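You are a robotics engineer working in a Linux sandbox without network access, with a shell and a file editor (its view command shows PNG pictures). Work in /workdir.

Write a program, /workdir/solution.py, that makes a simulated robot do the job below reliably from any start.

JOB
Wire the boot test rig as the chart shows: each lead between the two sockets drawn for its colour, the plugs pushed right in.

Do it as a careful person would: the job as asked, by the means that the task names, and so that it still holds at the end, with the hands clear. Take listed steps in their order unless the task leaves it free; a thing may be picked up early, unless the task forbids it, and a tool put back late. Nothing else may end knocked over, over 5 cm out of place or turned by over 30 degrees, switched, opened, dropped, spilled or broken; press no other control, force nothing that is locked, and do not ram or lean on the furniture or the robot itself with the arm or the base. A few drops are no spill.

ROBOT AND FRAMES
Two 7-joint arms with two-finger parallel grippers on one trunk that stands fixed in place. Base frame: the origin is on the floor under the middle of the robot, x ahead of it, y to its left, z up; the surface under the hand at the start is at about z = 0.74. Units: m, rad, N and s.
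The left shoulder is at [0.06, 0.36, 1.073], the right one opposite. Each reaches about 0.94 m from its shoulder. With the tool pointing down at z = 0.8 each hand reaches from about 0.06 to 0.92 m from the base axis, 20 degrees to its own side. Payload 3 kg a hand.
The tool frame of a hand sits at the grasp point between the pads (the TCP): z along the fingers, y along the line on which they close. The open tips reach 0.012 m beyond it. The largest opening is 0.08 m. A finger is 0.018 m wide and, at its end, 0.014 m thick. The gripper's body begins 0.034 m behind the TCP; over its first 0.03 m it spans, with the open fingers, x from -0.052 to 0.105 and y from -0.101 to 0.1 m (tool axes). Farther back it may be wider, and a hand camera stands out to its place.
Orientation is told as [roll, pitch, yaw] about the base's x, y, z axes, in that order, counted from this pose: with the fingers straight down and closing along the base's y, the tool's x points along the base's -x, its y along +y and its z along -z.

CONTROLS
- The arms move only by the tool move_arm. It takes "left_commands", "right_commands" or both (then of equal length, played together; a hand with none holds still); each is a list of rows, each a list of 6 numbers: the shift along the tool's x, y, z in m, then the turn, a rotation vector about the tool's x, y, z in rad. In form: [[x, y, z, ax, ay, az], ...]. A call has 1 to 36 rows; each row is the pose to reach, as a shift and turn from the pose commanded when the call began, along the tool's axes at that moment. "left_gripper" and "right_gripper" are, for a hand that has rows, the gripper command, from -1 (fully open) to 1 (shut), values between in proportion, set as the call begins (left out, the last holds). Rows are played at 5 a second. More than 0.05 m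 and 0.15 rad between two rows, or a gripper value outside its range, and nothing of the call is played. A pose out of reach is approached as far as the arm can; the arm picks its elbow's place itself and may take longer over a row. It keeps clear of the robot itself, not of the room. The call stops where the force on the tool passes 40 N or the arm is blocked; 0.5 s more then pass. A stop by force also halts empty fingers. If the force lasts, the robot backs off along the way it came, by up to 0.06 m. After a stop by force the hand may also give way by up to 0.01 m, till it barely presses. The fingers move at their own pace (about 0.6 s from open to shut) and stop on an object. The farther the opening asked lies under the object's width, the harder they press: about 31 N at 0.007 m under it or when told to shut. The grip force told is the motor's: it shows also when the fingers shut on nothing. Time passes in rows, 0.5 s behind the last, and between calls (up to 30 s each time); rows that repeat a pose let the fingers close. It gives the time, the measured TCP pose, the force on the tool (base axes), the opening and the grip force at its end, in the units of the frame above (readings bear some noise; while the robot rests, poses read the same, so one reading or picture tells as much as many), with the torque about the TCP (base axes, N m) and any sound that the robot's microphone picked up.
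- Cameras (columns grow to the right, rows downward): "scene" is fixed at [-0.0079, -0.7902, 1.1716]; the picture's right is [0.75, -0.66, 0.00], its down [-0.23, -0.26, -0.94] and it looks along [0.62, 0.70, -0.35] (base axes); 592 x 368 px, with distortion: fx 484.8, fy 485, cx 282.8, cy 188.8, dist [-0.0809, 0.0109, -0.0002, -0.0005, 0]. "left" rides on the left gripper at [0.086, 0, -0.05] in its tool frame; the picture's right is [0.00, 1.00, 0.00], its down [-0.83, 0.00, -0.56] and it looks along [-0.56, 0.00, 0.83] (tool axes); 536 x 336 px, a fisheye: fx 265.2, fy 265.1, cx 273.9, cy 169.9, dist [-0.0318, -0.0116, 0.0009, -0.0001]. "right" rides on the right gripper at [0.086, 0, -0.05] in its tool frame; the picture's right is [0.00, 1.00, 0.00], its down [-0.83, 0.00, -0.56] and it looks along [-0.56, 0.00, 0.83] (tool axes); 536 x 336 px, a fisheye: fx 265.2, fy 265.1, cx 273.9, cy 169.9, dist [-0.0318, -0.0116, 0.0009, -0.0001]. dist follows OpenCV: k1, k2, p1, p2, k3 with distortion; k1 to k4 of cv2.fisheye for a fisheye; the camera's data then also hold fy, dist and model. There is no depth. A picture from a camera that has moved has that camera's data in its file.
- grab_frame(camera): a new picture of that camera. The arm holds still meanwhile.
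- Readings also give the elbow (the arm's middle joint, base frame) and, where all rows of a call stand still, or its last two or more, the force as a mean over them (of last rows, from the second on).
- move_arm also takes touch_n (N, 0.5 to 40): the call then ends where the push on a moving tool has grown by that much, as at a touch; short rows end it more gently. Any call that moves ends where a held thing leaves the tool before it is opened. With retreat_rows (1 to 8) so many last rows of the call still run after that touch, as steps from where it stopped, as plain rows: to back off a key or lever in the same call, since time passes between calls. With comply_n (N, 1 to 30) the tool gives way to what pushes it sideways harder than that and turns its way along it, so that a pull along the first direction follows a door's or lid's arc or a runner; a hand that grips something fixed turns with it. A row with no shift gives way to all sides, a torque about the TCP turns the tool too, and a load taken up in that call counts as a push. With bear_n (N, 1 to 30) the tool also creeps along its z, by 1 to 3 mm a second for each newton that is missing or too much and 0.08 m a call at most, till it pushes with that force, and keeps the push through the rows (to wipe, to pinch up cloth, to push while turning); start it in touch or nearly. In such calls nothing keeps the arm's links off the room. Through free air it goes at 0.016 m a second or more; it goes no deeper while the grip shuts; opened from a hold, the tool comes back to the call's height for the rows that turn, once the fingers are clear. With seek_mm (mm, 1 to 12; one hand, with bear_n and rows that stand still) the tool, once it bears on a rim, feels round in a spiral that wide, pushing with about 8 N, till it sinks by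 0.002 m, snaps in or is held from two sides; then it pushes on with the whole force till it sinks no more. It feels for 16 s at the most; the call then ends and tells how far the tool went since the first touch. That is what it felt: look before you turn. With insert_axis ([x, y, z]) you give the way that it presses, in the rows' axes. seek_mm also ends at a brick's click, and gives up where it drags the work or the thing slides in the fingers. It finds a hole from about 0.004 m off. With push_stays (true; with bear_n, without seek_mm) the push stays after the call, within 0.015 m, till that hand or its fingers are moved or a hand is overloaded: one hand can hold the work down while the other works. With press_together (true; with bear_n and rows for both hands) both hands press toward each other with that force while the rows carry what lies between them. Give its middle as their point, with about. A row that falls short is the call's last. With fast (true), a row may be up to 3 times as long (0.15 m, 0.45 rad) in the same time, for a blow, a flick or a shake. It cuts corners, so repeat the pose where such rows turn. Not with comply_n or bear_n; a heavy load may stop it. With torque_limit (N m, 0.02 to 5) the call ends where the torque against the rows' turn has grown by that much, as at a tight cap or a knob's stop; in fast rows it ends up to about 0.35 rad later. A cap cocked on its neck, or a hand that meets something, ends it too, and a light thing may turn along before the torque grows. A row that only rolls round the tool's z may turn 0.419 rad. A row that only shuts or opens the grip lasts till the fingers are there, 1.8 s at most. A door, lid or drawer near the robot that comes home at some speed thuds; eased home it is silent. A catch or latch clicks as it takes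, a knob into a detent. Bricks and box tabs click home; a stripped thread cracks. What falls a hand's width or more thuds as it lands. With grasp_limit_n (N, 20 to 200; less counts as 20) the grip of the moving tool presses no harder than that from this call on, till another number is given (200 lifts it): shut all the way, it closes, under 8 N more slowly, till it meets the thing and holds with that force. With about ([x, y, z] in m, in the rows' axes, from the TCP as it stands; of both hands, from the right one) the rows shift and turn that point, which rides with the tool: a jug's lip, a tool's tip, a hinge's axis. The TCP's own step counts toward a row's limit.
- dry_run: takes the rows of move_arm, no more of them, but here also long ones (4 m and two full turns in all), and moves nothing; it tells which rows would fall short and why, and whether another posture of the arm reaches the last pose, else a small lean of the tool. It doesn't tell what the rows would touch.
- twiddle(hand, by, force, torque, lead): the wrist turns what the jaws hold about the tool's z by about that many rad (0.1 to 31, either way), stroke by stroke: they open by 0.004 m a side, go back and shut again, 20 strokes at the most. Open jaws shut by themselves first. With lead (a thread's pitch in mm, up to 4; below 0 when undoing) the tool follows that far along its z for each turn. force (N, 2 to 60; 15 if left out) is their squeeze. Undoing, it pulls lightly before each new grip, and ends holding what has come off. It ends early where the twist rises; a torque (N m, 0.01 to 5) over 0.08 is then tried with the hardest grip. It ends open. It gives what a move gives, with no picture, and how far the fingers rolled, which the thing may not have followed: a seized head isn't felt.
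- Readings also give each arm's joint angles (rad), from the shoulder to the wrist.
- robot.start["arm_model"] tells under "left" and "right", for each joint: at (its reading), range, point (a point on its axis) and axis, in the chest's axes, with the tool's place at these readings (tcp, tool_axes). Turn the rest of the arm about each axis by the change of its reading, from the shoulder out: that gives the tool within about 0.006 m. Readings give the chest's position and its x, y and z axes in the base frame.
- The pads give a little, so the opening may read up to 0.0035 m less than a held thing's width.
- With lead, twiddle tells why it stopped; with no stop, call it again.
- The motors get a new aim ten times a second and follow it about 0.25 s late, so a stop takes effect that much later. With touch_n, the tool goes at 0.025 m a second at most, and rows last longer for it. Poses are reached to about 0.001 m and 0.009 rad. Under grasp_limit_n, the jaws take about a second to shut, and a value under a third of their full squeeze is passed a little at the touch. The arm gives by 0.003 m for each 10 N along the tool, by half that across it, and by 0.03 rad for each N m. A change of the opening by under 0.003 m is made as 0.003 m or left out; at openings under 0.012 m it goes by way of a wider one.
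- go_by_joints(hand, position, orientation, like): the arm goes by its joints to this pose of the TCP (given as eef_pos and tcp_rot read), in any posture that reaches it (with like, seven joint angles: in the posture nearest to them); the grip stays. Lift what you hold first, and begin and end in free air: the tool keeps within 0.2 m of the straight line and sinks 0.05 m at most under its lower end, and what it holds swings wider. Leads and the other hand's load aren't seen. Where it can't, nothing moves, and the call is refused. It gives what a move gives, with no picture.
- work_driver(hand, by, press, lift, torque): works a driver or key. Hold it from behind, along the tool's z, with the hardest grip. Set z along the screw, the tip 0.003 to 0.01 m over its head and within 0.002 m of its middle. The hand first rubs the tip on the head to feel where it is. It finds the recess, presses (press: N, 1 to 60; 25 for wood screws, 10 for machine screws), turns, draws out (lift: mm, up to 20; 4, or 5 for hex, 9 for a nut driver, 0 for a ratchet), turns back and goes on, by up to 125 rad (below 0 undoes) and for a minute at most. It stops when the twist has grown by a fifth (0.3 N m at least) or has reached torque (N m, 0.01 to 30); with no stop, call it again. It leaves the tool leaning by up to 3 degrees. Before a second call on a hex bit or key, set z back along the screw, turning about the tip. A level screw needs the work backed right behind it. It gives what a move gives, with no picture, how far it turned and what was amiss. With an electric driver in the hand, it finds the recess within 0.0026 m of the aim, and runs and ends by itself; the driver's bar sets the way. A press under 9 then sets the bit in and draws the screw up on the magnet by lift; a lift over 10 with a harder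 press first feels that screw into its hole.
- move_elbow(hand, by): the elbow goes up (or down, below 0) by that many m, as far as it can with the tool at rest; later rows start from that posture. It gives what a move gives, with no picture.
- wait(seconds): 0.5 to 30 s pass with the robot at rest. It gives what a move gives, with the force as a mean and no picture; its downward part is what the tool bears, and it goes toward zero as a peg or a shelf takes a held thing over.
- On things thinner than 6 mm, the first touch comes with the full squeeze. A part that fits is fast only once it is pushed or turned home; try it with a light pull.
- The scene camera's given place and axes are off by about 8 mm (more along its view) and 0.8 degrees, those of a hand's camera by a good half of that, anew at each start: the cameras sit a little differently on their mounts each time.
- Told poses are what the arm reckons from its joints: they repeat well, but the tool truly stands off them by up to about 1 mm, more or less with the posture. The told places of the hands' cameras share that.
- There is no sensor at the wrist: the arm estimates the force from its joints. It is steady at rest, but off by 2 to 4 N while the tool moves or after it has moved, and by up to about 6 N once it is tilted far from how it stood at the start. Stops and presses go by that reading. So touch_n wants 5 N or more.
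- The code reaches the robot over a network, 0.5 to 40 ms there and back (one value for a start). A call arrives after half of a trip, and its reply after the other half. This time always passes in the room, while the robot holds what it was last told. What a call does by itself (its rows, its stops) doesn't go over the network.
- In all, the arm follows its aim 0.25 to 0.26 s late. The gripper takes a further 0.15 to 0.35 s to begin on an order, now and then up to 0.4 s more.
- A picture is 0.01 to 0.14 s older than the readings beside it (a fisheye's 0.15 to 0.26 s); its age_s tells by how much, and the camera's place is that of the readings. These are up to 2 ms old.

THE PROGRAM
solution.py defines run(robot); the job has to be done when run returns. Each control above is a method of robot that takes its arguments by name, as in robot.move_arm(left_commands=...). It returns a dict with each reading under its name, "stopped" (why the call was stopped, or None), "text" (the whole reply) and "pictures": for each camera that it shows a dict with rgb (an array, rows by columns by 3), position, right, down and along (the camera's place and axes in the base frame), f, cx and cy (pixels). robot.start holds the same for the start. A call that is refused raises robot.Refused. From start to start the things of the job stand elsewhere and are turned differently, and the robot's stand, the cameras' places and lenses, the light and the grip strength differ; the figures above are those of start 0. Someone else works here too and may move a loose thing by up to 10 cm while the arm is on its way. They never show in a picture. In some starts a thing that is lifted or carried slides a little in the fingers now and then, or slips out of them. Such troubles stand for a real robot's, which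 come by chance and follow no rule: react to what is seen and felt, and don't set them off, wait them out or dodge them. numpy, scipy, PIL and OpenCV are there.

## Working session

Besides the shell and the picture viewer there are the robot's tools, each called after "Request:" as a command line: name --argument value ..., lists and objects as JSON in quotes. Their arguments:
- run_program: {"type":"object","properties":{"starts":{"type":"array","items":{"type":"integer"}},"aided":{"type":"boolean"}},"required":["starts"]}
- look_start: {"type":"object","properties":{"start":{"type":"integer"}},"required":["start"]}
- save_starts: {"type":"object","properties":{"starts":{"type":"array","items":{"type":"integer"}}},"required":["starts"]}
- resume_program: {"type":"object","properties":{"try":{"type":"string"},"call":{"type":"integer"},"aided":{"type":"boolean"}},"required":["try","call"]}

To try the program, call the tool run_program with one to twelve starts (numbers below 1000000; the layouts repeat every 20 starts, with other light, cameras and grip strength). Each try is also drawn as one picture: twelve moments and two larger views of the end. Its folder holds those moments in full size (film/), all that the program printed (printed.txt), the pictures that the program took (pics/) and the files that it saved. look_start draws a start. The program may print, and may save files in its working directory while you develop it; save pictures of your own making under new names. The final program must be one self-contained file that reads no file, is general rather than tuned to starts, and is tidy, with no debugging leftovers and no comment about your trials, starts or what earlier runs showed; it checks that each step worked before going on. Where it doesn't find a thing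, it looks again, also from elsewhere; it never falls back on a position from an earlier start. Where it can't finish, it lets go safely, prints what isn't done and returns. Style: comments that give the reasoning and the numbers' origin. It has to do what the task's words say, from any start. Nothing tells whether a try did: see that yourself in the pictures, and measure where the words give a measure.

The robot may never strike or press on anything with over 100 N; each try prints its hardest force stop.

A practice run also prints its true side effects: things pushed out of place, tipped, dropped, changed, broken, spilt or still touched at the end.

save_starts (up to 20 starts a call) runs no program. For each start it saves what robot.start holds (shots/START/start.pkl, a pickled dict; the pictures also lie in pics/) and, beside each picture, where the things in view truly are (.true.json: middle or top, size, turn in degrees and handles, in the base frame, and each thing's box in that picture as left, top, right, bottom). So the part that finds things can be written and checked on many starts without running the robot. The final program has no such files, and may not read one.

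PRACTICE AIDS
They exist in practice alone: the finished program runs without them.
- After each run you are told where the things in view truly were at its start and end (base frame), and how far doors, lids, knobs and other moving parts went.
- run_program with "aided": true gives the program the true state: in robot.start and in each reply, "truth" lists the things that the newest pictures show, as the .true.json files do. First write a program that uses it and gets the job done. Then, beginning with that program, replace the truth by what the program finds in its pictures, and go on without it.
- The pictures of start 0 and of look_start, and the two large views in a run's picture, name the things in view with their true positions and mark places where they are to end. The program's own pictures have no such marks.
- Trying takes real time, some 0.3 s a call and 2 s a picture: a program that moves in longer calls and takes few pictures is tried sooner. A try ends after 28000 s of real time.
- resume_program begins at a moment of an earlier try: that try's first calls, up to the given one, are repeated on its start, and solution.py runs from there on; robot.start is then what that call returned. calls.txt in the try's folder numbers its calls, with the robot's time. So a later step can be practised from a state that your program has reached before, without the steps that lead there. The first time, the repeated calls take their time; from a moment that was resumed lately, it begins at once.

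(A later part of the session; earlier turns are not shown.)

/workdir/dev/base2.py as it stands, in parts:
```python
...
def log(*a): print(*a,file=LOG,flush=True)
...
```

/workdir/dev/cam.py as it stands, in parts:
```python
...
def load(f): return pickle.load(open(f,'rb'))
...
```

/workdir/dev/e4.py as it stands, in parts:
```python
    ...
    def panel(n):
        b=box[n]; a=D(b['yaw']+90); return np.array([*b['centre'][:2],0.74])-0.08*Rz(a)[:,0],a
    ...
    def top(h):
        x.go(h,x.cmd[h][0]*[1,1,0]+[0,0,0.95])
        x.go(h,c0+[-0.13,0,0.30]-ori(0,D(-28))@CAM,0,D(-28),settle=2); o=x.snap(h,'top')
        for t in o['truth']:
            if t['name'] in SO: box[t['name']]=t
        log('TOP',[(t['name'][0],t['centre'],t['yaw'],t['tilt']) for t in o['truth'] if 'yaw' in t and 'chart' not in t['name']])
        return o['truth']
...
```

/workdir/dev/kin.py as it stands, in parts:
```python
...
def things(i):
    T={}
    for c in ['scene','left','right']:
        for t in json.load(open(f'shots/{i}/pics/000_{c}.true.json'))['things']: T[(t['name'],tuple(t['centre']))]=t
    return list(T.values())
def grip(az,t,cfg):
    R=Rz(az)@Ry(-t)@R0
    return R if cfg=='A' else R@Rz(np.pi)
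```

View /workdir/v/a.png

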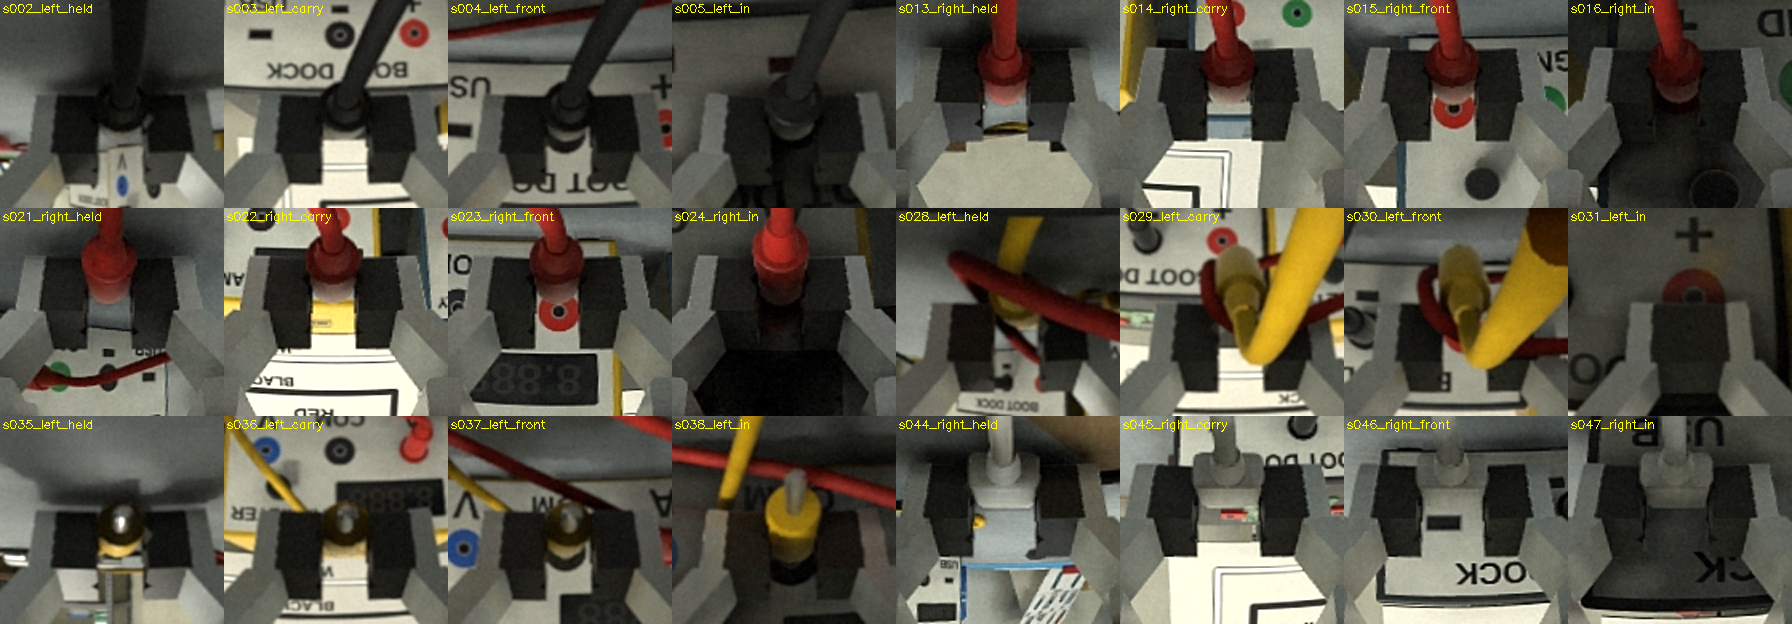

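```bash
cd /workdir; mkdir -p src; cat > src/a_facts.py <<'E'
"""Wires the boot test rig: four leads, eight plugs, three instruments.

The hand cameras are first calibrated on the instruments' front panels. Then,
plug by plug: find it from above, grip it with the fingers leaning toward its
tip, push it into its socket till it snaps, and look whether it sits flush.
A plug that can't be gripped where it lies is raked or towed to a free place.
"""
from collections import namedtuple

import cv2
import numpy as np
from scipy.optimize import least_squares, minimize
from scipy.spatial.transform import Rotation

UP = np.array([0.0, 0.0, 1.0])
TABLE_Z = 0.74  # the told height of the bench; the calibration refines it

# ----------------------------------------------------------------------------
# The rig. Lengths are in m, measured in rectified close-up pictures.
# ----------------------------------------------------------------------------

# The chart, with each lead's left socket first. Black and red lie next to the
# panels, where the other leads would cover them, so they are wired first.
CHART = {
    "black": (("supply", "-"), ("dock", "-")),
    "red": (("supply", "+"), ("ammeter", "A")),
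    "yellow": (("ammeter", "COM"), ("dock", "+")),
    "white": (("supply", "USB"), ("dock", "USB")),
}

# Paint, as red, green and blue relative to the light grey of a panel.
LIGHT, DARK = (1.0, 1.0, 1.0), (0.15, 0.15, 0.15)
RED, GREEN, BLUE = (1.0, 0.2, 0.2), (0.2, 0.7, 0.3), (0.15, 0.35, 1.0)

SOCKET_HEIGHT = 0.034
CASE_DEPTH = 0.160
# A mark on a panel: its middle (right of the panel's middle, over the bench) and size.
Mark = namedtuple("Mark", "right up width height round paint")
Case = namedtuple("Case", "width height paint knob marks")


def ring(right, paint):
    return Mark(right, SOCKET_HEIGHT, 0.017, 0.017, True, paint)


def slot(right):
    return Mark(right, SOCKET_HEIGHT, 0.0135, 0.006, False, DARK)


def display(right, up):
    return Mark(right, up, 0.061, 0.022, False, DARK)


CASES = {
    "supply": Case(0.160, 0.095, (0.4, 0.6, 0.75), (0.046, 0.064), {
        "USB": slot(-0.057), "-": ring(-0.019, DARK), "GND": ring(0.019, GREEN),
        "+": ring(0.057, RED), "display": display(-0.040, 0.073)}),
    "ammeter": Case(0.135, 0.085, (1.5, 1.15, 0.2), (0.035, 0.055), {
        "A": ring(-0.042, RED), "COM": ring(0.0, DARK), "V": ring(0.042, BLUE),
        "display": display(-0.0275, 0.063)}),
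    "dock": Case(0.140, 0.068, (0.35, 0.35, 0.35), None, {
        "+": ring(-0.044, RED), "-": ring(-0.002, DARK), "USB": slot(0.043)}),
}

# A plug is a metal pin, a body, and a tapered sleeve from which the cable runs.
Shape = namedtuple("Shape", "pin length width height")
BANANA = Shape(0.016, 0.030, 0.012, 0.012)
USB = Shape(0.008, 0.028, 0.016, 0.008)
SLEEVE = 0.009
SHAPES = {"black": BANANA, "red": BANANA, "yellow": BANANA, "white": USB}
CABLE_LENGTHS = {"black": 0.58, "red": 0.40, "yellow": 0.40, "white": 0.58}

# ----------------------------------------------------------------------------
# The gripper, in tool axes.
# ----------------------------------------------------------------------------

CAMERA = np.array([0.086, 0.0, -0.05])
FINGER_TIP, FINGER_WIDTH, FINGER_THICKNESS = 0.012, 0.018, 0.014
FULL_OPENING = 0.08
# Boxes (x from, x to, half of y, z from, z to) round the body, the block on its
# back, the camera and the wrist: the told spans, split up after a side view.
HAND_BOXES = ((-0.020, 0.020, 0.101, -0.065, -0.034), (-0.031, 0.031, 0.106, -0.135, -0.065),
              (-0.052, -0.028, 0.017, -0.082, -0.046), (0.070, 0.105, 0.014, -0.086, -0.051),
              (-0.050, 0.050, 0.050, -0.210, -0.100))

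# Leaning the fingers 25 degrees toward the plug's tip lifts the block 9 mm over
# the supply at a socket, and keeps the camera 2 cm over the bench at the grip.
LEAN = np.radians(25)
# From the front of the plug's body back to the TCP: the pads lie wholly on the
# body, and the finger tips stay 8 mm off the panel when the plug is home.
GRIP_BACK = 0.021
TIP_GAP = 0.0008  # finger tips over the bench: about the arm's accuracy
SIDE_GAP = 0.0045  # pad to plug before closing: three times the error of a sighting


class Setback(Exception):
    """A step didn't work; the job looks again and retries."""


def heading(yaw):
    return np.array([np.cos(yaw), np.sin(yaw), 0.0])


def turned(yaw):
    """Axes ahead, left and up of something that heads this way."""
    c, s = np.cos(yaw), np.sin(yaw)
    return np.array([[c, -s, 0.0], [s, c, 0.0], [0.0, 0.0, 1.0]])


def tool_axes(yaw, lean):
    """The fingers lean from straight down toward the heading; the camera is behind them."""
    c, s = np.cos(lean), np.sin(lean)
    return turned(yaw) @ np.array([[-c, 0.0, s], [0.0, 1.0, 0.0], [-s, 0.0, -c]])


def wrapped(angle):
    return (angle + np.pi) % (2 * np.pi) - np.pi


def tip_drop(lean):
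    """How far the lowest edge of the leaning fingers is under the TCP."""
    return FINGER_TIP * np.cos(lean) + FINGER_WIDTH / 2 * abs(np.sin(lean))


def ramp(values, zero, one):
    return np.clip((values - zero) / (one - zero), 0.0, 1.0).astype(np.float32)


def lattice(*spans, step):
    """Points that fill a box, borders included, at most a step apart."""
    ticks = [np.linspace(a, b, int(np.ceil((b - a) / step - 1e-6)) + 1) for a, b in spans]
    return np.stack(np.meshgrid(*ticks, indexing="ij"), -1).reshape(-1, len(spans))

E
cat > src/b_rig.py <<'E'

# ----------------------------------------------------------------------------
# Pictures, and where the instruments stand.
# ----------------------------------------------------------------------------

class View:
    """A picture of a hand camera. mount is that camera's shift and turn from its told pose."""

    def __init__(self, picture, mount):
        self.lens = picture
        self.rgb = picture["rgb"].astype(np.float32)
        self.mount = mount
        self.told_place = np.array(picture["position"], float)
        self.told_axes = np.array([picture[k] for k in ("right", "down", "along")], float)

    def place(self):
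        return self.told_place + self.mount[:3] @ self.told_axes

    def local(self, points, mount):
        told = (points - self.told_place) @ self.told_axes.T
        return (told - mount[:3]) @ Rotation.from_rotvec(mount[3:]).as_matrix()

    def pixels(self, points, mount=None):
        """The cv2.fisheye model."""
        local = self.local(points, self.mount if mount is None else mount)
        radius = np.hypot(local[..., 0], local[..., 1]) + 1e-12
        angle = np.arctan2(radius, local[..., 2])
        bent = angle * np.polyval([*self.lens["dist"][3::-1], 1.0], angle ** 2)
        focal = np.array([self.lens["f"], self.lens["fy"]])
        return local[..., :2] * (bent / radius)[..., None] * focal + [self.lens["cx"], self.lens["cy"]]

    def colours(self, grid):
        """The picture resampled at a two-dimensional grid of points."""
        return cv2.remap(self.rgb, self.pixels(grid).astype(np.float32), None, cv2.INTER_LINEAR)

    def framed(self, points):
        """Inside the picture and its lit circle, whose radius is half the picture's width."""
        pixels = self.pixels(points)
        rows, columns = self.rgb.shape[:2]
        radius = np.hypot(pixels[..., 0] - self.lens["cx"], pixels[..., 1] - self.lens["cy"])
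        return (radius < 0.47 * columns) & (pixels[..., 1] > 2) & (pixels[..., 1] < rows - 3)

    def sees(self, points):
        """Framed, and above the finger tips, which lie 29 mm down and 95 mm along the camera."""
        local = self.local(points, self.mount)
        slope = (0.026 - self.mount[1]) / (0.095 - self.mount[2])
        return self.framed(points) & (local[..., 1] < slope * local[..., 2])


def mark_outside(mark, right, up):
    """The distance outside a mark's outline (below zero inside), from its middle's offsets."""
    if mark.round:
        return np.hypot(right, up) - mark.width / 2
    return np.maximum(abs(right) - mark.width / 2, abs(up) - mark.height / 2)


def peak_offset(before, peak, after):
    """Where the parabola through three samples has its top."""
    return (before - after) / (2 * (before - 2 * peak + after) - 1e-9)


def panel_points(pose, table_z, right, up, out=0.0):
    """Points on or before a panel; pose is its middle's x and y and the heading into it."""
    right, up, out = np.broadcast_arrays(right, up, out)
    return np.stack([-out, -right, up], -1) @ turned(pose[2]).T + [pose[0], pose[1], table_z]


class Rig:
    """The three instruments, the bench's height, and which sockets hold a plug."""

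    def __init__(self):
        self.table_z = TABLE_Z
        self.poses = {}
        self.filled = set()

    def point(self, name, right, up, out=0.0):
        return panel_points(self.poses[name], self.table_z, right, up, out)

    def mouth(self, socket):
        """A socket's middle and the heading into it."""
        name, label = socket
        return self.point(name, CASES[name].marks[label].right, SOCKET_HEIGHT), self.poses[name][2]

    def front(self):
        """The middle of the row on the bench, and its mean heading."""
        x, y, yaw = np.mean(list(self.poses.values()), axis=0)
        return np.array([x, y, self.table_z]), yaw

    def search(self, view, name):
        """Slides a painted model of an instrument over the bench; says whether it fits anywhere."""
        case, cell, pad = CASES[name], 0.003, 50
        # Rows of samples across the panel, and one across the lid 4 cm behind it.
        levels = [(up, 0.0) for up in (0.026, SOCKET_HEIGHT, 0.046, 0.063, 0.073) if up < case.height - 0.004]
        levels.append((case.height, -0.04))
        rights = np.arange(-case.width / 2 + 0.005, case.width / 2 - 0.004, 0.005)
        model = np.tile(LIGHT, (len(levels), len(rights), 1))
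        for row, (up, _) in zip(model, levels):
            for mark in case.marks.values():
                inside = ramp(mark_outside(mark, rights - mark.right, up - mark.up), 0.003, -0.003)
                row += inside[:, None] * (np.array(mark.paint) - LIGHT)
        model[-1] = case.paint
        model -= model.mean()
        model = (model / np.linalg.norm(model)).astype(np.float32)

        camera = view.place()
        xs = camera[0] + np.arange(0.08 - pad * cell, 0.50 + pad * cell, cell)
        ys = camera[1] + np.arange(-0.45 - pad * cell, 0.45 + pad * cell, cell)
        plane = np.stack(np.meshgrid(xs, ys, [self.table_z], indexing="ij"), -1)[:, :, 0]
        layers = [view.colours(plane + up * UP) for up, _ in levels]
        sums = [np.dstack([layer.sum(2), (layer ** 2).sum(2)]) for layer in layers]
        rows, columns = len(xs) - 2 * pad, len(ys) - 2 * pad
        best, pose = 0.0, None
        for yaw in np.radians(np.arange(-36, 37, 4)):
            match = np.zeros((rows, columns), np.float32)
            moments = np.zeros((rows, columns, 2), np.float32)
            for layer, total, paints, (_, out) in zip(layers, sums, model, levels):
                shifts = np.rint(panel_points((0, 0, yaw), 0, rights, 0, out) / cell).astype(int) + pad
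                for (i, j, _), paint in zip(shifts, paints):
                    match += cv2.transform(layer[i:i + rows, j:j + columns], paint[None])
                    moments += total[i:i + rows, j:j + columns]
            spread = moments[..., 1] - moments[..., 0] ** 2 / model.size
            score = match / np.sqrt(spread + 25 * model.size)  # 5 grey levels of grain
            i, j = np.unravel_index(score.argmax(), score.shape)
            if score[i, j] > best:
                best, pose = score[i, j], np.array([xs[i + pad], ys[j + pad], yaw])
        if best > 0.7:
            self.poses[name] = pose
        return best > 0.7

    def sight_mark(self, view, name, mark, reach):
        """The pixel of a mark's middle, looked for within reach of its expected place, or None."""
        cell = 0.0005
        middle = self.point(name, mark.right, mark.up)
        ray = middle - view.place()
        distance = np.linalg.norm(ray)
        # Too small or too foreshortened marks are not measured.
        if distance > 0.5 or ray @ heading(self.poses[name][2]) < 0.35 * distance:
            return None
        spare = int(reach / cell)
        half = [int((size / 2 + 0.0025) / cell) + spare for size in (mark.width, mark.height)]
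        right, up = np.meshgrid(*[np.arange(-n, n + 1) * cell for n in half])
        grid = self.point(name, mark.right + right, mark.up + up)
        if not view.framed(grid[[0, 0, -1, -1], [0, -1, 0, -1]]).all():
            return None
        # Every mark is dark in at least one colour channel, the panel in none.
        template = ramp(mark_outside(mark, right, up), -0.0006, 0.0006)[spare:-spare, spare:-spare]
        score = cv2.matchTemplate(view.colours(grid).min(2), template, cv2.TM_CCOEFF_NORMED)
        i, j = np.unravel_index(score.argmax(), score.shape)
        if score[i, j] < 0.75 or min(i, j) == 0 or max(i, j) == 2 * spare:
            return None
        right = (j - spare + peak_offset(*score[i, j - 1:j + 2])) * cell
        up = (i - spare + peak_offset(*score[i - 1:i + 2, j])) * cell
        return view.pixels(self.point(name, mark.right + right, mark.up + up))

    def sight_panel(self, view, name, reach):
        """Rows of (right, up, pixel column, pixel row) for the marks that no plug hides."""
        sighted = [(mark, self.sight_mark(view, name, mark, reach))
                   for label, mark in CASES[name].marks.items() if (name, label) not in self.filled]
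        return np.array([(m.right, m.up, *pixel) for m, pixel in sighted if pixel is not None]).reshape(-1, 4)

    def calibrate(self, views, mount):
        """Fits one camera's mount, the instruments and the bench's height to pictures from many sides.

        The told mount is some 5 mm off, more than a socket forgives. Returns the median miss in px.
        """
        names = list(self.poses)
        for reach in (0.014, 0.006, 0.003):
            seen = [(view, k, self.sight_panel(view, name, reach)) for view in views for k, name in enumerate(names)]
            seen = [entry for entry in seen if len(entry[2])]
            if sum(len(marks) for _, _, marks in seen) < 12:
                return np.inf
            start = np.r_[mount, self.table_z, np.ravel([self.poses[name] for name in names])]
            expected = np.r_[np.zeros(6), TABLE_Z, start[7:]]
            spread = np.r_[[0.005] * 3, [0.01] * 3, 0.001, [0.02, 0.02, 0.1] * len(names)]

            def misses(x):
                pixels = [view.pixels(panel_points(x[7 + 3 * k:], x[6], marks[:, 0], marks[:, 1]), x[:6]) - marks[:, 2:]
                          for view, k, marks in seen]
                return np.r_[np.concatenate(pixels).ravel(), 0.5 * (x - expected) / spread]

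            fit = least_squares(misses, start, loss="cauchy", f_scale=3.0 if reach > 0.01 else 0.7, x_scale=spread)
            mount[:], self.table_z = fit.x[:6], fit.x[6]
            self.poses.update(zip(names, fit.x[7:].reshape(-1, 3)))
        return np.median(abs(fit.fun[:-len(start)]))

    def follow(self, view, name):
        """Updates an instrument's pose, which shifts under a push; says whether it was seen."""
        before = self.poses[name]
        for reach in (0.016, 0.004):
            marks = self.sight_panel(view, name, reach)
            if len(marks) < 2:
                self.poses[name] = before
                return False

            def misses(pose):
                pixels = view.pixels(panel_points(pose, self.table_z, marks[:, 0], marks[:, 1])) - marks[:, 2:]
                return np.r_[pixels.ravel(), 0.3 * (pose - before) / [0.02, 0.02, 0.1]]

            fit = least_squares(misses, self.poses[name], loss="soft_l1", x_scale=[0.001, 0.001, 0.02])
            self.poses[name] = fit.x
        if np.sort(abs(fit.fun[:-3]))[2] > 1.0:
            self.poses[name] = before
            return False
        return True

    def blocks(self):
        """Boxes (instrument, right from, to, out from, to, height) round cases, knobs and fitted plugs."""
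        for name, case in CASES.items():
            yield name, -case.width / 2, case.width / 2, -CASE_DEPTH, 0.0, case.height
            if case.knob:
                yield name, case.knob[0] - 0.008, case.knob[0] + 0.008, 0.0, 0.013, case.knob[1] + 0.008
        for name, label in self.filled:
            right = CASES[name].marks[label].right
            yield name, right - 0.007, right + 0.007, 0.0, 0.038, SOCKET_HEIGHT + 0.005

    def clearance(self, points):
        """The least distance of these points from the blocks."""
        least = np.inf
        for name, right0, right1, out0, out1, height in self.blocks():
            ahead, left, up = ((points - self.point(name, 0.0, 0.0)) @ turned(self.poses[name][2])).T
            gaps = np.maximum([np.maximum(right0 + left, -left - right1),
                               np.maximum(out0 + ahead, -ahead - out1), up - height], 0.0)
            least = min(least, np.sqrt((gaps ** 2).sum(0).min()))
        return least

    def hand_clearance(self, place, yaw, lean, opening):
        finger = lattice((-0.01, 0.01), (opening / 2, opening / 2 + FINGER_THICKNESS), (-0.007, FINGER_TIP), step=0.007)
        knuckle = lattice((-0.011, 0.011), (opening / 2, opening / 2 + 0.027), (-0.034, -0.018), step=0.01)
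        points = np.vstack([HAND_POINTS, finger, knuckle, finger * [1, -1, 1], knuckle * [1, -1, 1]])
        return self.clearance(place + points @ tool_axes(yaw, lean).T)


def box_skin(x0, x1, half_y, z0, z1):
    points = lattice((x0, x1), (-half_y, half_y), (z0, z1), step=0.01)
    return points[np.isclose(points, [x0, -half_y, z1]).any(1) | np.isclose(points, [x1, half_y, z1]).any(1)]


HAND_POINTS = np.vstack([box_skin(*box) for box in HAND_BOXES])

E
cat > src/c_map.py <<'E'

# ----------------------------------------------------------------------------
# The leads on the bench.
# ----------------------------------------------------------------------------

# middle: of the body, on the bench; yaw: where the pin points; cable: points along it, from the body on.
Plug = namedtuple("Plug", "colour middle yaw score cable")


def outline_weights(shape):
    """Points (ahead, left) round a plug's middle, weighted for its colour (+) or against it (-)."""
    front, side = shape.length / 2, shape.width / 2
    # The USB shell may shine as white as its body; a pin is too thin to matter.
    beyond = shape.pin + 0.001 if shape is USB else 0.0008
    patches = (((-front + 0.0008, front - 0.0008), (0.001, side - 0.0008), 0.75),
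               ((-front - SLEEVE, -front - 0.001), (0.0008, 0.0016), 0.15),
               ((-front - SLEEVE - 0.008, -front - SLEEVE), (0.0005, 0.0005), 0.10),
               ((-front, front), (side + 0.001, side + 0.003), -0.35),
               ((-front - 0.007, -front - 0.0008), (0.0046, side + 0.001), -0.30),
               ((front + beyond, front + beyond + 0.006), (0.001, side), -0.35))
    points, weights = [], []
    for ahead, left, weight in patches:
        half = lattice(ahead, left, step=0.002)
        points += [half, half * [1, -1]]
        weights += [weight / (2 * len(half))] * (2 * len(half))
    return np.vstack(points), np.array(weights, np.float32)


def placed(points, poses):
    """Points (ahead, left) set down at each pose (x, y, yaw): poses by points by 2."""
    poses = np.atleast_2d(poses)[:, None]
    c, s = np.cos(poses[..., 2]), np.sin(poses[..., 2])
    return np.stack([poses[..., 0] + c * points[:, 0] - s * points[:, 1],
                     poses[..., 1] + s * points[:, 0] + c * points[:, 1]], -1)


def disc(radius):
    return cv2.getStructuringElement(cv2.MORPH_ELLIPSE, (2 * radius + 1, 2 * radius + 1))


class BenchMap:
    """A picture laid flat on the bench, 1 mm a cell, and how surely each cell shows each lead."""

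    CELL = 0.001

    def __init__(self, view, rig, middle, half_x, half_y):
        self.rig = rig
        self.corner = middle[:2] - [half_x, half_y]
        xs, ys = (np.arange(0, 2 * half, self.CELL) + start for half, start in zip((half_x, half_y), self.corner))
        level = rig.table_z + 0.005  # the plugs' axes are 4 and 6 mm high
        grid = np.stack(np.meshgrid(xs, ys, [level], indexing="ij"), -1)[:, :, 0]
        self.seen = view.sees(grid) & ~self._hidden(view.place(), level, grid.shape[:2])
        rgb = cv2.GaussianBlur(view.colours(grid), (0, 0), 0.6) + 1.0

        # The strip before the panels is surely bench: its grey takes out the colour cast.
        front, yaw = rig.front()
        out = (front - grid) @ heading(yaw)
        strip = self.seen & (out > 0.02) & (out < 0.25)
        if strip.sum() < 1000:
            raise Setback("too little of the bench is in view")
        rgb /= np.median(rgb[strip], axis=0)
        red, green, blue = np.moveaxis(rgb, 2, 0)
        light = rgb.mean(2)
        tint = (rgb.max(2) - rgb.min(2)) / (light + 0.15)
        grey = self.seen & (tint < 0.2) & (light > 0.55)
        self.bench = self._bench(grey) & self.seen

        # Shadows and vignetting: compare each cell with the bare bench round it.
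        bare = grey & self.bench
        for blur in (25, 10):
            weight = bare.astype(np.float32)
            around = ((cv2.GaussianBlur(light * weight, (0, 0), blur) + 1e-3)
                      / (cv2.GaussianBlur(weight, (0, 0), blur) + 1e-3))
            bare = grey & self.bench & (abs(light / around - 1) < 0.17)
        contrast = light / around

        # The limits lie midway between each lead and its nearest rival: the wooden
        # rim (18 mm wide) for red and yellow, shadows for black, the bench for white.
        usable = self.seen & (cv2.dilate(self.bench.astype(np.uint8), disc(17)) > 0)
        redness, yellowness = (red - green) / (red + green), (green - blue) / (green + blue)
        self.paint = {
            "red": ramp(redness, 0.24, 0.42) * usable,
            "yellow": ramp(yellowness, 0.27, 0.50) * ramp(redness, 0.34, 0.24) * ramp(red / around, 0.6, 0.9) * usable,
            "black": ramp(contrast, 0.72, 0.50) * ramp(tint, 0.35, 0.22) * usable,
            "white": ramp(contrast, 1.10, 1.26) * ramp(tint, 0.40, 0.25) * usable,
        }
        # A thin cable blurs into the bench, but on the bench any tint gives it away.
        self.tinted = self.bench & (tint > 0.33)

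    def _cells(self, points):
        return ((points[..., :2] - self.corner) / self.CELL)[..., ::-1]

    def _hidden(self, camera, level, shape):
        """Where the instruments and their plugs cover the bench, with 3 mm to spare."""
        mask = np.zeros(shape, np.uint8)
        for name, right0, right1, out0, out1, height in self.rig.blocks():
            low = SOCKET_HEIGHT - 0.007 if out1 > 0 else 0.0
            corners = self.rig.point(name, *np.meshgrid([right0, right1], [low, height], [out0, out1])).reshape(-1, 3)
            drop = np.maximum(camera[2] - corners[:, 2:], 0.01)
            shadow = camera + (corners - camera) * (camera[2] - level) / drop
            cv2.fillConvexPoly(mask, cv2.convexHull(np.rint(self._cells(shadow)).astype(np.int32)), 1)
        return cv2.dilate(mask, disc(3)) > 0

    @staticmethod
    def _bench(grey):
        """The convex hull of the largest grey area, once the cables across it are bridged."""
        solid = cv2.morphologyEx(grey.astype(np.uint8), cv2.MORPH_OPEN, disc(4))
        solid = cv2.morphologyEx(solid, cv2.MORPH_CLOSE, disc(7))
        outlines, _ = cv2.findContours(solid, cv2.RETR_EXTERNAL, cv2.CHAIN_APPROX_SIMPLE)
        if not outlines:
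            raise Setback("the bench is not in view")
        return cv2.fillConvexPoly(np.zeros_like(solid), cv2.convexHull(max(outlines, key=cv2.contourArea)), 1) > 0

    def read(self, layer, points):
        """A layer's values at a two-dimensional array of points; 0 off the map."""
        cells = self._cells(points).astype(np.float32)
        layer = layer.astype(np.float32, copy=False)
        return np.vstack([cv2.remap(layer, cells[k:k + 30000], None, cv2.INTER_LINEAR)  # remap's size limit
                          for k in range(0, len(cells), 30000)])

    def plugs(self, colour):
        """The loose plugs of a colour, the surest first."""
        paint = self.paint[colour]
        points, weights = outline_weights(SHAPES[colour])

        def scores(poses):
            return self.read(paint, placed(points, poses)) @ weights

        # Only a plug's body, not a 4 mm cable, fills a 7 mm square.
        thick = (cv2.blur(paint, (7, 7)) > 0.75).astype(np.uint8)
        count, labels = cv2.connectedComponents(cv2.dilate(thick, disc(3)))
        yaws = np.radians(np.arange(0, 360, 10))
        found = []
        for label in range(1, count):
            spots = np.argwhere(labels[::3, ::3] == label) * 3 * self.CELL + self.corner
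            if not 12 < len(spots) < 1500:
                continue
            poses = np.c_[np.repeat(spots, len(yaws), axis=0), np.tile(yaws, len(spots))]
            rough = scores(poses)
            for _ in range(2):  # a lead's two plugs may lie side by side
                if rough.max() < 0.35:
                    break
                first = poses[rough.argmax()]
                both_ways = [self._settle(colour, scores, first + [0, 0, turn]) for turn in (0, np.pi)]
                found.append(max(both_ways, key=lambda plug: plug.score))
                rough[np.linalg.norm(poses[:, :2] - first[:2], axis=1) < 0.010] = 0
        kept = []
        for plug in sorted(found, key=lambda plug: -plug.score):
            if plug.score > 0.62 and not any(self._overlap(plug, other) for other in kept):
                kept.append(plug)
        return kept

    @staticmethod
    def _overlap(plug, other):
        ahead, left, _ = (plug.middle - other.middle) @ turned(other.yaw)
        return abs(ahead) < 0.026 and abs(left) < 0.010

    def _settle(self, colour, scores, pose):
        """Refines a pose; a cable that leaves the rear end tells the plug's direction."""
        scale = np.array([0.002, 0.002, 0.1])
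        fit = minimize(lambda x: -scores(pose + x * scale)[0], np.zeros(3), method="Nelder-Mead",
                       options={"initial_simplex": np.vstack([np.zeros(3), np.eye(3)]), "xatol": 0.03})
        x, y, yaw = pose + fit.x * scale
        middle = np.array([x, y, self.rig.table_z])
        cable = self._trace(colour, middle, yaw)
        bonus = 0.15 * np.clip((len(cable) - 7) / 4, 0, 1)  # a pin ends after 7 points at most
        return Plug(colour, middle, wrapped(yaw), bonus - fit.fun, cable)

    def _trace(self, colour, middle, yaw):
        """Follows the cable for up to 20 cm in 5 mm steps, also under a crossing one."""
        step = 0.005
        reach = SHAPES[colour].length / 2 + SLEEVE
        path = [middle - heading(yaw) * back for back in np.arange(0, reach, step)]
        probe = np.c_[np.arange(0.003, 0.016, 0.001), np.zeros(13)]
        bends = np.radians(np.arange(-30, 31, 3))
        way, sure = yaw + np.pi, len(path)
        while len(path) < 40 and len(path) < sure + 4:
            poses = np.c_[np.tile(path[-1][:2], (len(bends), 1)), way + bends]
            support = self.read(self.paint[colour], placed(probe, poses)).mean(1) - 0.15 * abs(bends)
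            way += bends[support.argmax()]
            path.append(path[-1] + step * heading(way))
            if self.read(self.paint[colour], path[-1][None, None])[0, 0] > 0.3:
                sure = len(path)
        return np.array(path[:sure])

    def free_room(self, plug, own_points):
        """Each cell's distance from anything but this plug and so many points of its cable."""
        shape = SHAPES[plug.colour]
        own = np.zeros(self.seen.shape, np.uint8)
        # 3 mm round them for blur and their own shadows.
        front, side = shape.length / 2 + 0.003, shape.width / 2 + 0.003
        body = placed(np.array([(-front, -side), (-front, side), (front, side), (front, -side)]),
                      (*plug.middle[:2], plug.yaw))
        cv2.fillConvexPoly(own, np.rint(self._cells(body[0])).astype(np.int32), 1)
        tip = plug.middle + heading(plug.yaw) * (shape.length / 2 + shape.pin)
        for line, width in ((plug.cable[:own_points], 0.012), ([plug.middle, tip], 2 * side if shape is USB else 0.01)):
            cv2.polylines(own, [np.rint(self._cells(np.array(line))).astype(np.int32)], False, 1, int(width / self.CELL))
        taken = (self.tinted | (sum(self.paint.values()) > 0.6)) & (own == 0)
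        for colour in {"red", "yellow"} - {plug.colour}:
            taken |= self.paint[colour] > 0.7
        # Specks of grain or dirt are no obstacles.
        _, labels, stats, _ = cv2.connectedComponentsWithStats(taken.astype(np.uint8))
        taken &= stats[labels, cv2.CC_STAT_AREA] > 20
        return cv2.distanceTransform((~taken).astype(np.uint8), cv2.DIST_L2, 5) * self.CELL


def plug_gap(view, rig, socket, colour):
    """How far a plug stands out of its socket, by its body's rear shoulder; None if none is there."""
    shape, (name, label) = SHAPES[colour], socket
    cell = 0.0005
    outs = np.arange(0.008, shape.length + shape.pin + 0.012, cell)
    sides = np.arange(-0.015, 0.0151, cell)
    out, side = np.meshgrid(outs, sides, indexing="ij")
    rgb = view.colours(rig.point(name, CASES[name].marks[label].right + side, SOCKET_HEIGHT, out))
    bench = np.median(view.colours(rig.point(name, side * 5, 0.0, out + 0.03)), axis=(0, 1))
    red, green, blue = np.moveaxis((rgb + 1.0) / bench, 2, 0)
    paint = {"red": 2 * (red - green) / (red + green), "yellow": 2 * (green - blue) / (green + blue),
             "black": -np.log(np.maximum(red, blue)), "white": np.log(np.minimum(red, blue))}[colour]

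    def strip(inner, outer, sign):
        return paint[:, (sign * sides >= inner) & (sign * sides <= outer)].mean(1)

    # Beside the sleeve, the body's colour ends in a step; the rest of the body stands out from its flanks.
    window = int(0.004 / cell)
    step = np.r_[-np.ones(window), 0, np.ones(window)] / window
    steps = sum(np.convolve(strip(0.0038, shape.width / 2 - 0.0005, sign), step, "valid") for sign in (-1, 1)) / 2
    flanks = np.minimum(*[strip(shape.width / 2 + 0.003, 0.015, sign) for sign in (-1, 1)])
    core = paint[:, abs(sides) < shape.width / 2 - 0.001].mean(1)
    first = int((shape.length - 0.005 - outs[window]) / cell)
    k = first + steps[first:].argmax()
    if steps[k] < 0.1 or np.median((core - flanks)[k + window - int(0.012 / cell):k + window]) < 0.18:
        return None
    return outs[k + window] - shape.length

E
cat > dev/t1.py <<'E'
import sys,glob,time,pickle; sys.path.insert(0,'dev')
exec(''.join(open('src/'+f).read() for f in('a_facts.py','b_rig.py','c_map.py')))
from kin import things
from cam import load
NM={'bench supply':'supply','ammeter':'ammeter','boot dock':'dock'}
def tpose(T): return {NM[t['name']]:np.r_[(np.array(t['centre'])-0.08*heading(np.radians(t['yaw']+90)))[:2],np.radians(t['yaw']+90)] for t in T if t['name'] in NM}
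def score(bm,T):
    s=''
    for c in CHART:
        P=bm.plugs(c); TT=[t for t in T if t['name'].startswith(c) and 'plug' in t['name']]
        s+=f' {c[0]}{len(TT)}:'
        for p in P:
            t=min(TT,key=lambda t:np.linalg.norm(t['centre']-p.middle)) if TT else dict(centre=p.middle*0,yaw=0)
            d=(t['centre']-p.middle)@turned(p.yaw)*1000
            s+=f"[{p.score:.2f} {d[0]:.1f} {d[1]:.1f} {(np.degrees(p.yaw)-t['yaw'])%180-90:.0f} n{len(p.cable)}]"
    return s
if __name__=='__main__':
  for s in (2,3,10,17):
    T=things(s); TP=tpose(T); rig=Rig()
    for h in('left','right'):
        mount=np.zeros(6); F=sorted(glob.glob(f'runs/004_start{s}/s*{h}*.pkl')); V=[View(load(f)['pic'],mount) for f in F]
        t0=time.time()
        if h=='left':
            print([rig.search(V[0],n) for n in CASES],[np.round((rig.poses[n]-TP[n])*1000) for n in rig.poses],time.time()-t0)
        t0=time.time(); m=rig.calibrate(V[:5],mount)
        print(s,h,round(m,2),np.round(mount*1000,1),round(rig.table_z,4),[np.round((rig.poses[n]-TP[n])*1000,1) for n in rig.poses],round(time.time()-t0,1))
        t0=time.time(); bm=BenchMap(V[1],rig,V[1].place(),0.22,0.42); print(score(bm,T),round(time.time()-t0,1))
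E
python3 dev/t1.py
```

```text
[np.True_, np.True_, np.True_] [array([ -6.,  -2., -17.]), array([-9., -1., 52.]), array([-12.,   2.,  35.])] 1.5194039344787598
2 left 0.08 [  0.9   0.7  -0.7 -12.6   3.9  -2.4] 0.7399 [array([-1.1,  0.7, -4.5]), array([-0.3, -0.5,  4. ]), array([-0.9,  0.3, -3.7])] 0.7
 b2:[1.05 4.2 -0.4 -0 n40][1.05 4.2 -0.2 -0 n40] r2:[1.03 5.2 0.2 1 n40][1.00 5.2 0.5 1 n39] y2:[0.85 4.6 0.3 -0 n23][0.83 4.5 0.2 -1 n39] w2:[1.12 0.1 -1.3 1 n40][1.07 -1.0 -1.2 1 n40] 0.9
2 right 0.05 [ 3.3  3.3  6.1  1.7 -0.1 -0.6] 0.7403 [array([-0.6,  0.8, -7.2]), array([ 0. , -0.4,  5.6]), array([-0.7,  0.3, -7.6])] 0.6
 b2:[1.03 4.3 -0.8 -1 n40][1.01 3.0 -0.6 -0 n40] r2:[1.07 3.4 0.5 1 n40][1.05 3.7 0.7 1 n40] y2:[0.94 5.3 -0.1 -1 n37][0.92 5.4 0.1 -1 n40] w2:[1.12 -1.1 -0.9 1 n40][1.12 -0.7 -0.9 1 n40] 0.8
[np.True_, np.True_, np.True_] [array([ -6.,   2., -35.]), array([-6.,  1., 17.]), array([ -8.,   1., -52.])] 1.4136500358581543
3 left 0.08 [-2.1  3.3  4.3 -4.9  2.8 -1. ] 0.7403 [array([-0.1, -0.4,  6.2]), array([ 0.4, -0.3,  5.6]), array([ 0.8, -0.3, -4.4])] 0.7
 b2:[1.04 4.0 -0.9 -0 n40][1.02 3.9 -0.9 -1 n40][0.71 43.8 -278.1 81 n40][0.69 3.9 286.6 86 n40] r2:[1.00 5.0 0.0 1 n40][0.99 5.1 0.9 1 n40] y2:[0.83 4.4 -0.6 -1 n12][0.75 4.0 -0.9 -0 n13] w2:[1.09 -1.4 -0.0 1 n40][1.09 -1.4 -0.5 2 n26] 0.9
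3 right 0.08 [-0.5 -0.9 -9.1 -9.8 -1.5  1.5] 0.7397 [array([-0.9, -0.4,  6.5]), array([-0.4, -0.3,  5.2]), array([-0.2,  0.1, -2.5])] 0.7
 b2:[1.03 3.7 -0.4 -0 n34][0.99 4.0 -0.4 -0 n40][0.84 42.3 -278.8 81 n40][0.67 -240.0 50.1 5 n40][0.65 -123.2 14.2 17 n28] r2:[1.04 4.5 -0.7 1 n40][1.01 5.1 0.1 0 n40] y2:[0.80 6.0 0.5 -2 n12][0.74 4.5 0.2 -2 n14] w2:[1.12 -1.0 -1.1 1 n40][1.11 -0.8 -1.5 1 n26] 0.9
[np.True_, np.True_, np.True_] [array([  3.,  -3., -17.]), array([ 0., -7., 70.]), array([-1., -4., 17.])] 1.4092862606048584
10 left 0.1 [ 2.4  0.8  2.9  2.8  1.2 -4. ] 0.7405 [array([-0.4, -0.3, -6.1]), array([-0.5, -0.8,  1.4]), array([-0. ,  1.2, -9.4])] 0.7
 b2:[1.01 3.7 -0.3 1 n40][1.00 3.7 -0.3 0 n40][0.62 42.7 290.7 89 n40] r2:[1.03 5.3 0.7 -0 n36][1.00 4.3 0.2 -0 n39] y2:[0.86 4.4 0.2 -1 n32][0.84 4.1 -0.1 -1 n34] w2:[1.09 -1.4 -0.5 1 n40][1.08 -0.5 -0.8 1 n40] 0.9
10 right 0.07 [-0.1  0.  -4.1  0.1 -7.2 -3.3] 0.7404 [array([-0.4, -0.1, -8.1]), array([-0.5, -0.5,  1.3]), array([ 0. ,  1. , -9.1])] 0.7
 b2:[0.92 3.6 -0.4 1 n40][0.87 3.8 0.0 0 n40] r2:[1.03 5.1 0.8 -0 n40][1.01 4.4 0.2 -0 n40] y2:[0.82 4.5 0.1 -1 n14][0.79 3.8 0.0 -2 n13] w2:[1.13 -1.2 -0.7 1 n40][1.11 -0.4 -0.9 1 n40] 0.7
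[np.True_, np.True_, np.True_] [array([-2.,  3., 17.]), array([-3., -0., 52.]), array([-2., -8.,  0.])] 1.358680009841919
17 left 0.1 [0.7 1.8 9.8 0.4 1.6 3.8] 0.7393 [array([-0.9,  0.1,  5.1]), array([-0.5,  1.5, -6. ]), array([-0.3,  0.7, -0.2])] 0.7
 b2:[1.06 4.8 0.3 0 n32][1.05 4.3 0.5 -0 n40][0.67 41.1 -282.8 82 n40][0.65 -132.0 11.9 14 n29] r2:[1.07 5.3 -0.5 1 n40][1.00 4.8 -0.5 1 n40] y2:[0.92 3.8 1.3 -2 n14][0.83 4.7 1.1 -1 n17] w2:[1.08 -0.3 -1.1 1 n40][1.07 -1.0 -1.4 1 n25] 0.8
17 right 0.07 [ 2.9  0.2 -6.7 -7.4  6.1 -1.5] 0.7402 [array([ 0.4, -0.9, -1.1]), array([ 0.3,  0.6, -7.8]), array([-0.1, -0.2, -3.8])] 0.7
 b2:[1.08 3.1 0.0 -0 n40][1.05 3.3 -0.0 0 n40][0.79 38.2 -280.8 82 n40][0.65 -127.3 17.3 17 n30] r2:[1.07 5.4 -0.0 1 n40][1.05 4.9 -0.1 1 n40] y2:[0.94 3.4 -0.2 -1 n24][0.86 3.8 -0.6 -1 n34] w2:[1.12 0.5 -0.4 0 n40][1.11 0.3 -0.5 1 n24] 0.9
```

```bash
cd /workdir; python3 - <<'E'
import re
s=open('src/c_map.py').read()
s=s.replace('''        usable = self.seen & (cv2.dilate(self.bench.astype(np.uint8), disc(17)) > 0)
''','''        self.open_top = self.seen & (out > -0.04) & (cv2.dilate(self.bench.astype(np.uint8), disc(15)) > 0)
''').replace("* usable,","* self.seen,")
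s=s.replace("thick = (cv2.blur(paint, (7, 7)) > 0.75).astype(np.uint8)","thick = ((cv2.blur(paint, (7, 7)) > 0.75) & self.open_top).astype(np.uint8)")
s=s.replace("(sum(self.paint.values()) > 0.6)) & (own == 0)","(sum(self.paint.values()) > 0.6)) & self.open_top & (own == 0)")
open('src/c_map.py','w').write(s)
E
cat > dev/t2.py <<'E'
import sys; sys.path.insert(0,'dev')
from t1 import *
def paintpic(bm):
    im=np.zeros(bm.seen.shape+(3,),np.float32)+60*bm.seen[...,None]+40*bm.bench[...,None]
    for c,col in(('red',(255,0,0)),('yellow',(255,220,0)),('black',(0,0,255)),('white',(255,255,255))):
        a=bm.paint[c][...,None]; im=im*(1-a)+a*np.array(col)
    im=im.astype(np.uint8)
    for c in CHART:
        for p in bm.plugs(c):
            f=lambda q:tuple(int(v) for v in np.rint(bm._cells(q)))
            cv2.line(im,f(p.middle),f(p.middle+0.04*heading(p.yaw)),(0,255,0),1)
            for q in p.cable: cv2.circle(im,f(q),1,(0,255,255),-1)
    return im[::-1,::-1]
if __name__=='__main__':
  ims=[]
  for s in (3,10):
    rig=Rig(); mount=np.zeros(6); V=[View(load(f)['pic'],mount) for f in sorted(glob.glob(f'runs/004_start{s}/s*right*.pkl'))]
    [rig.search(V[0],n) for n in CASES]; rig.calibrate(V[:5],mount)
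    bm=BenchMap(V[1],rig,V[1].place(),0.2,0.4); ims.append(paintpic(bm)); print(score(bm,things(s)))
    p=bm.plugs('yellow')[0]
    for ah in (0,-0.05):
        g=(p.middle+UP*.005+ah*heading(p.yaw)+np.arange(-9,10,1.5)[:,None]/1000*heading(p.yaw+np.pi/2))[None]; print(V[1].colours(g)[0].astype(int).T)
  cv2.imwrite('v/a.png',np.hstack(ims)[:,:,::-1])
E
python3 dev/t2.py
```

```text
Traceback (most recent call last):
  File "/workdir/dev/t2.py", line 19, in <module>
    bm=BenchMap(V[1],rig,V[1].place(),0.2,0.4); ims.append(paintpic(bm)); print(score(bm,things(s)))
  File "<string>", line 424, in __init__
  File "<string>", line 470, in _hidden
  File "<string>", line 210, in point
KeyError: 'supply'
```

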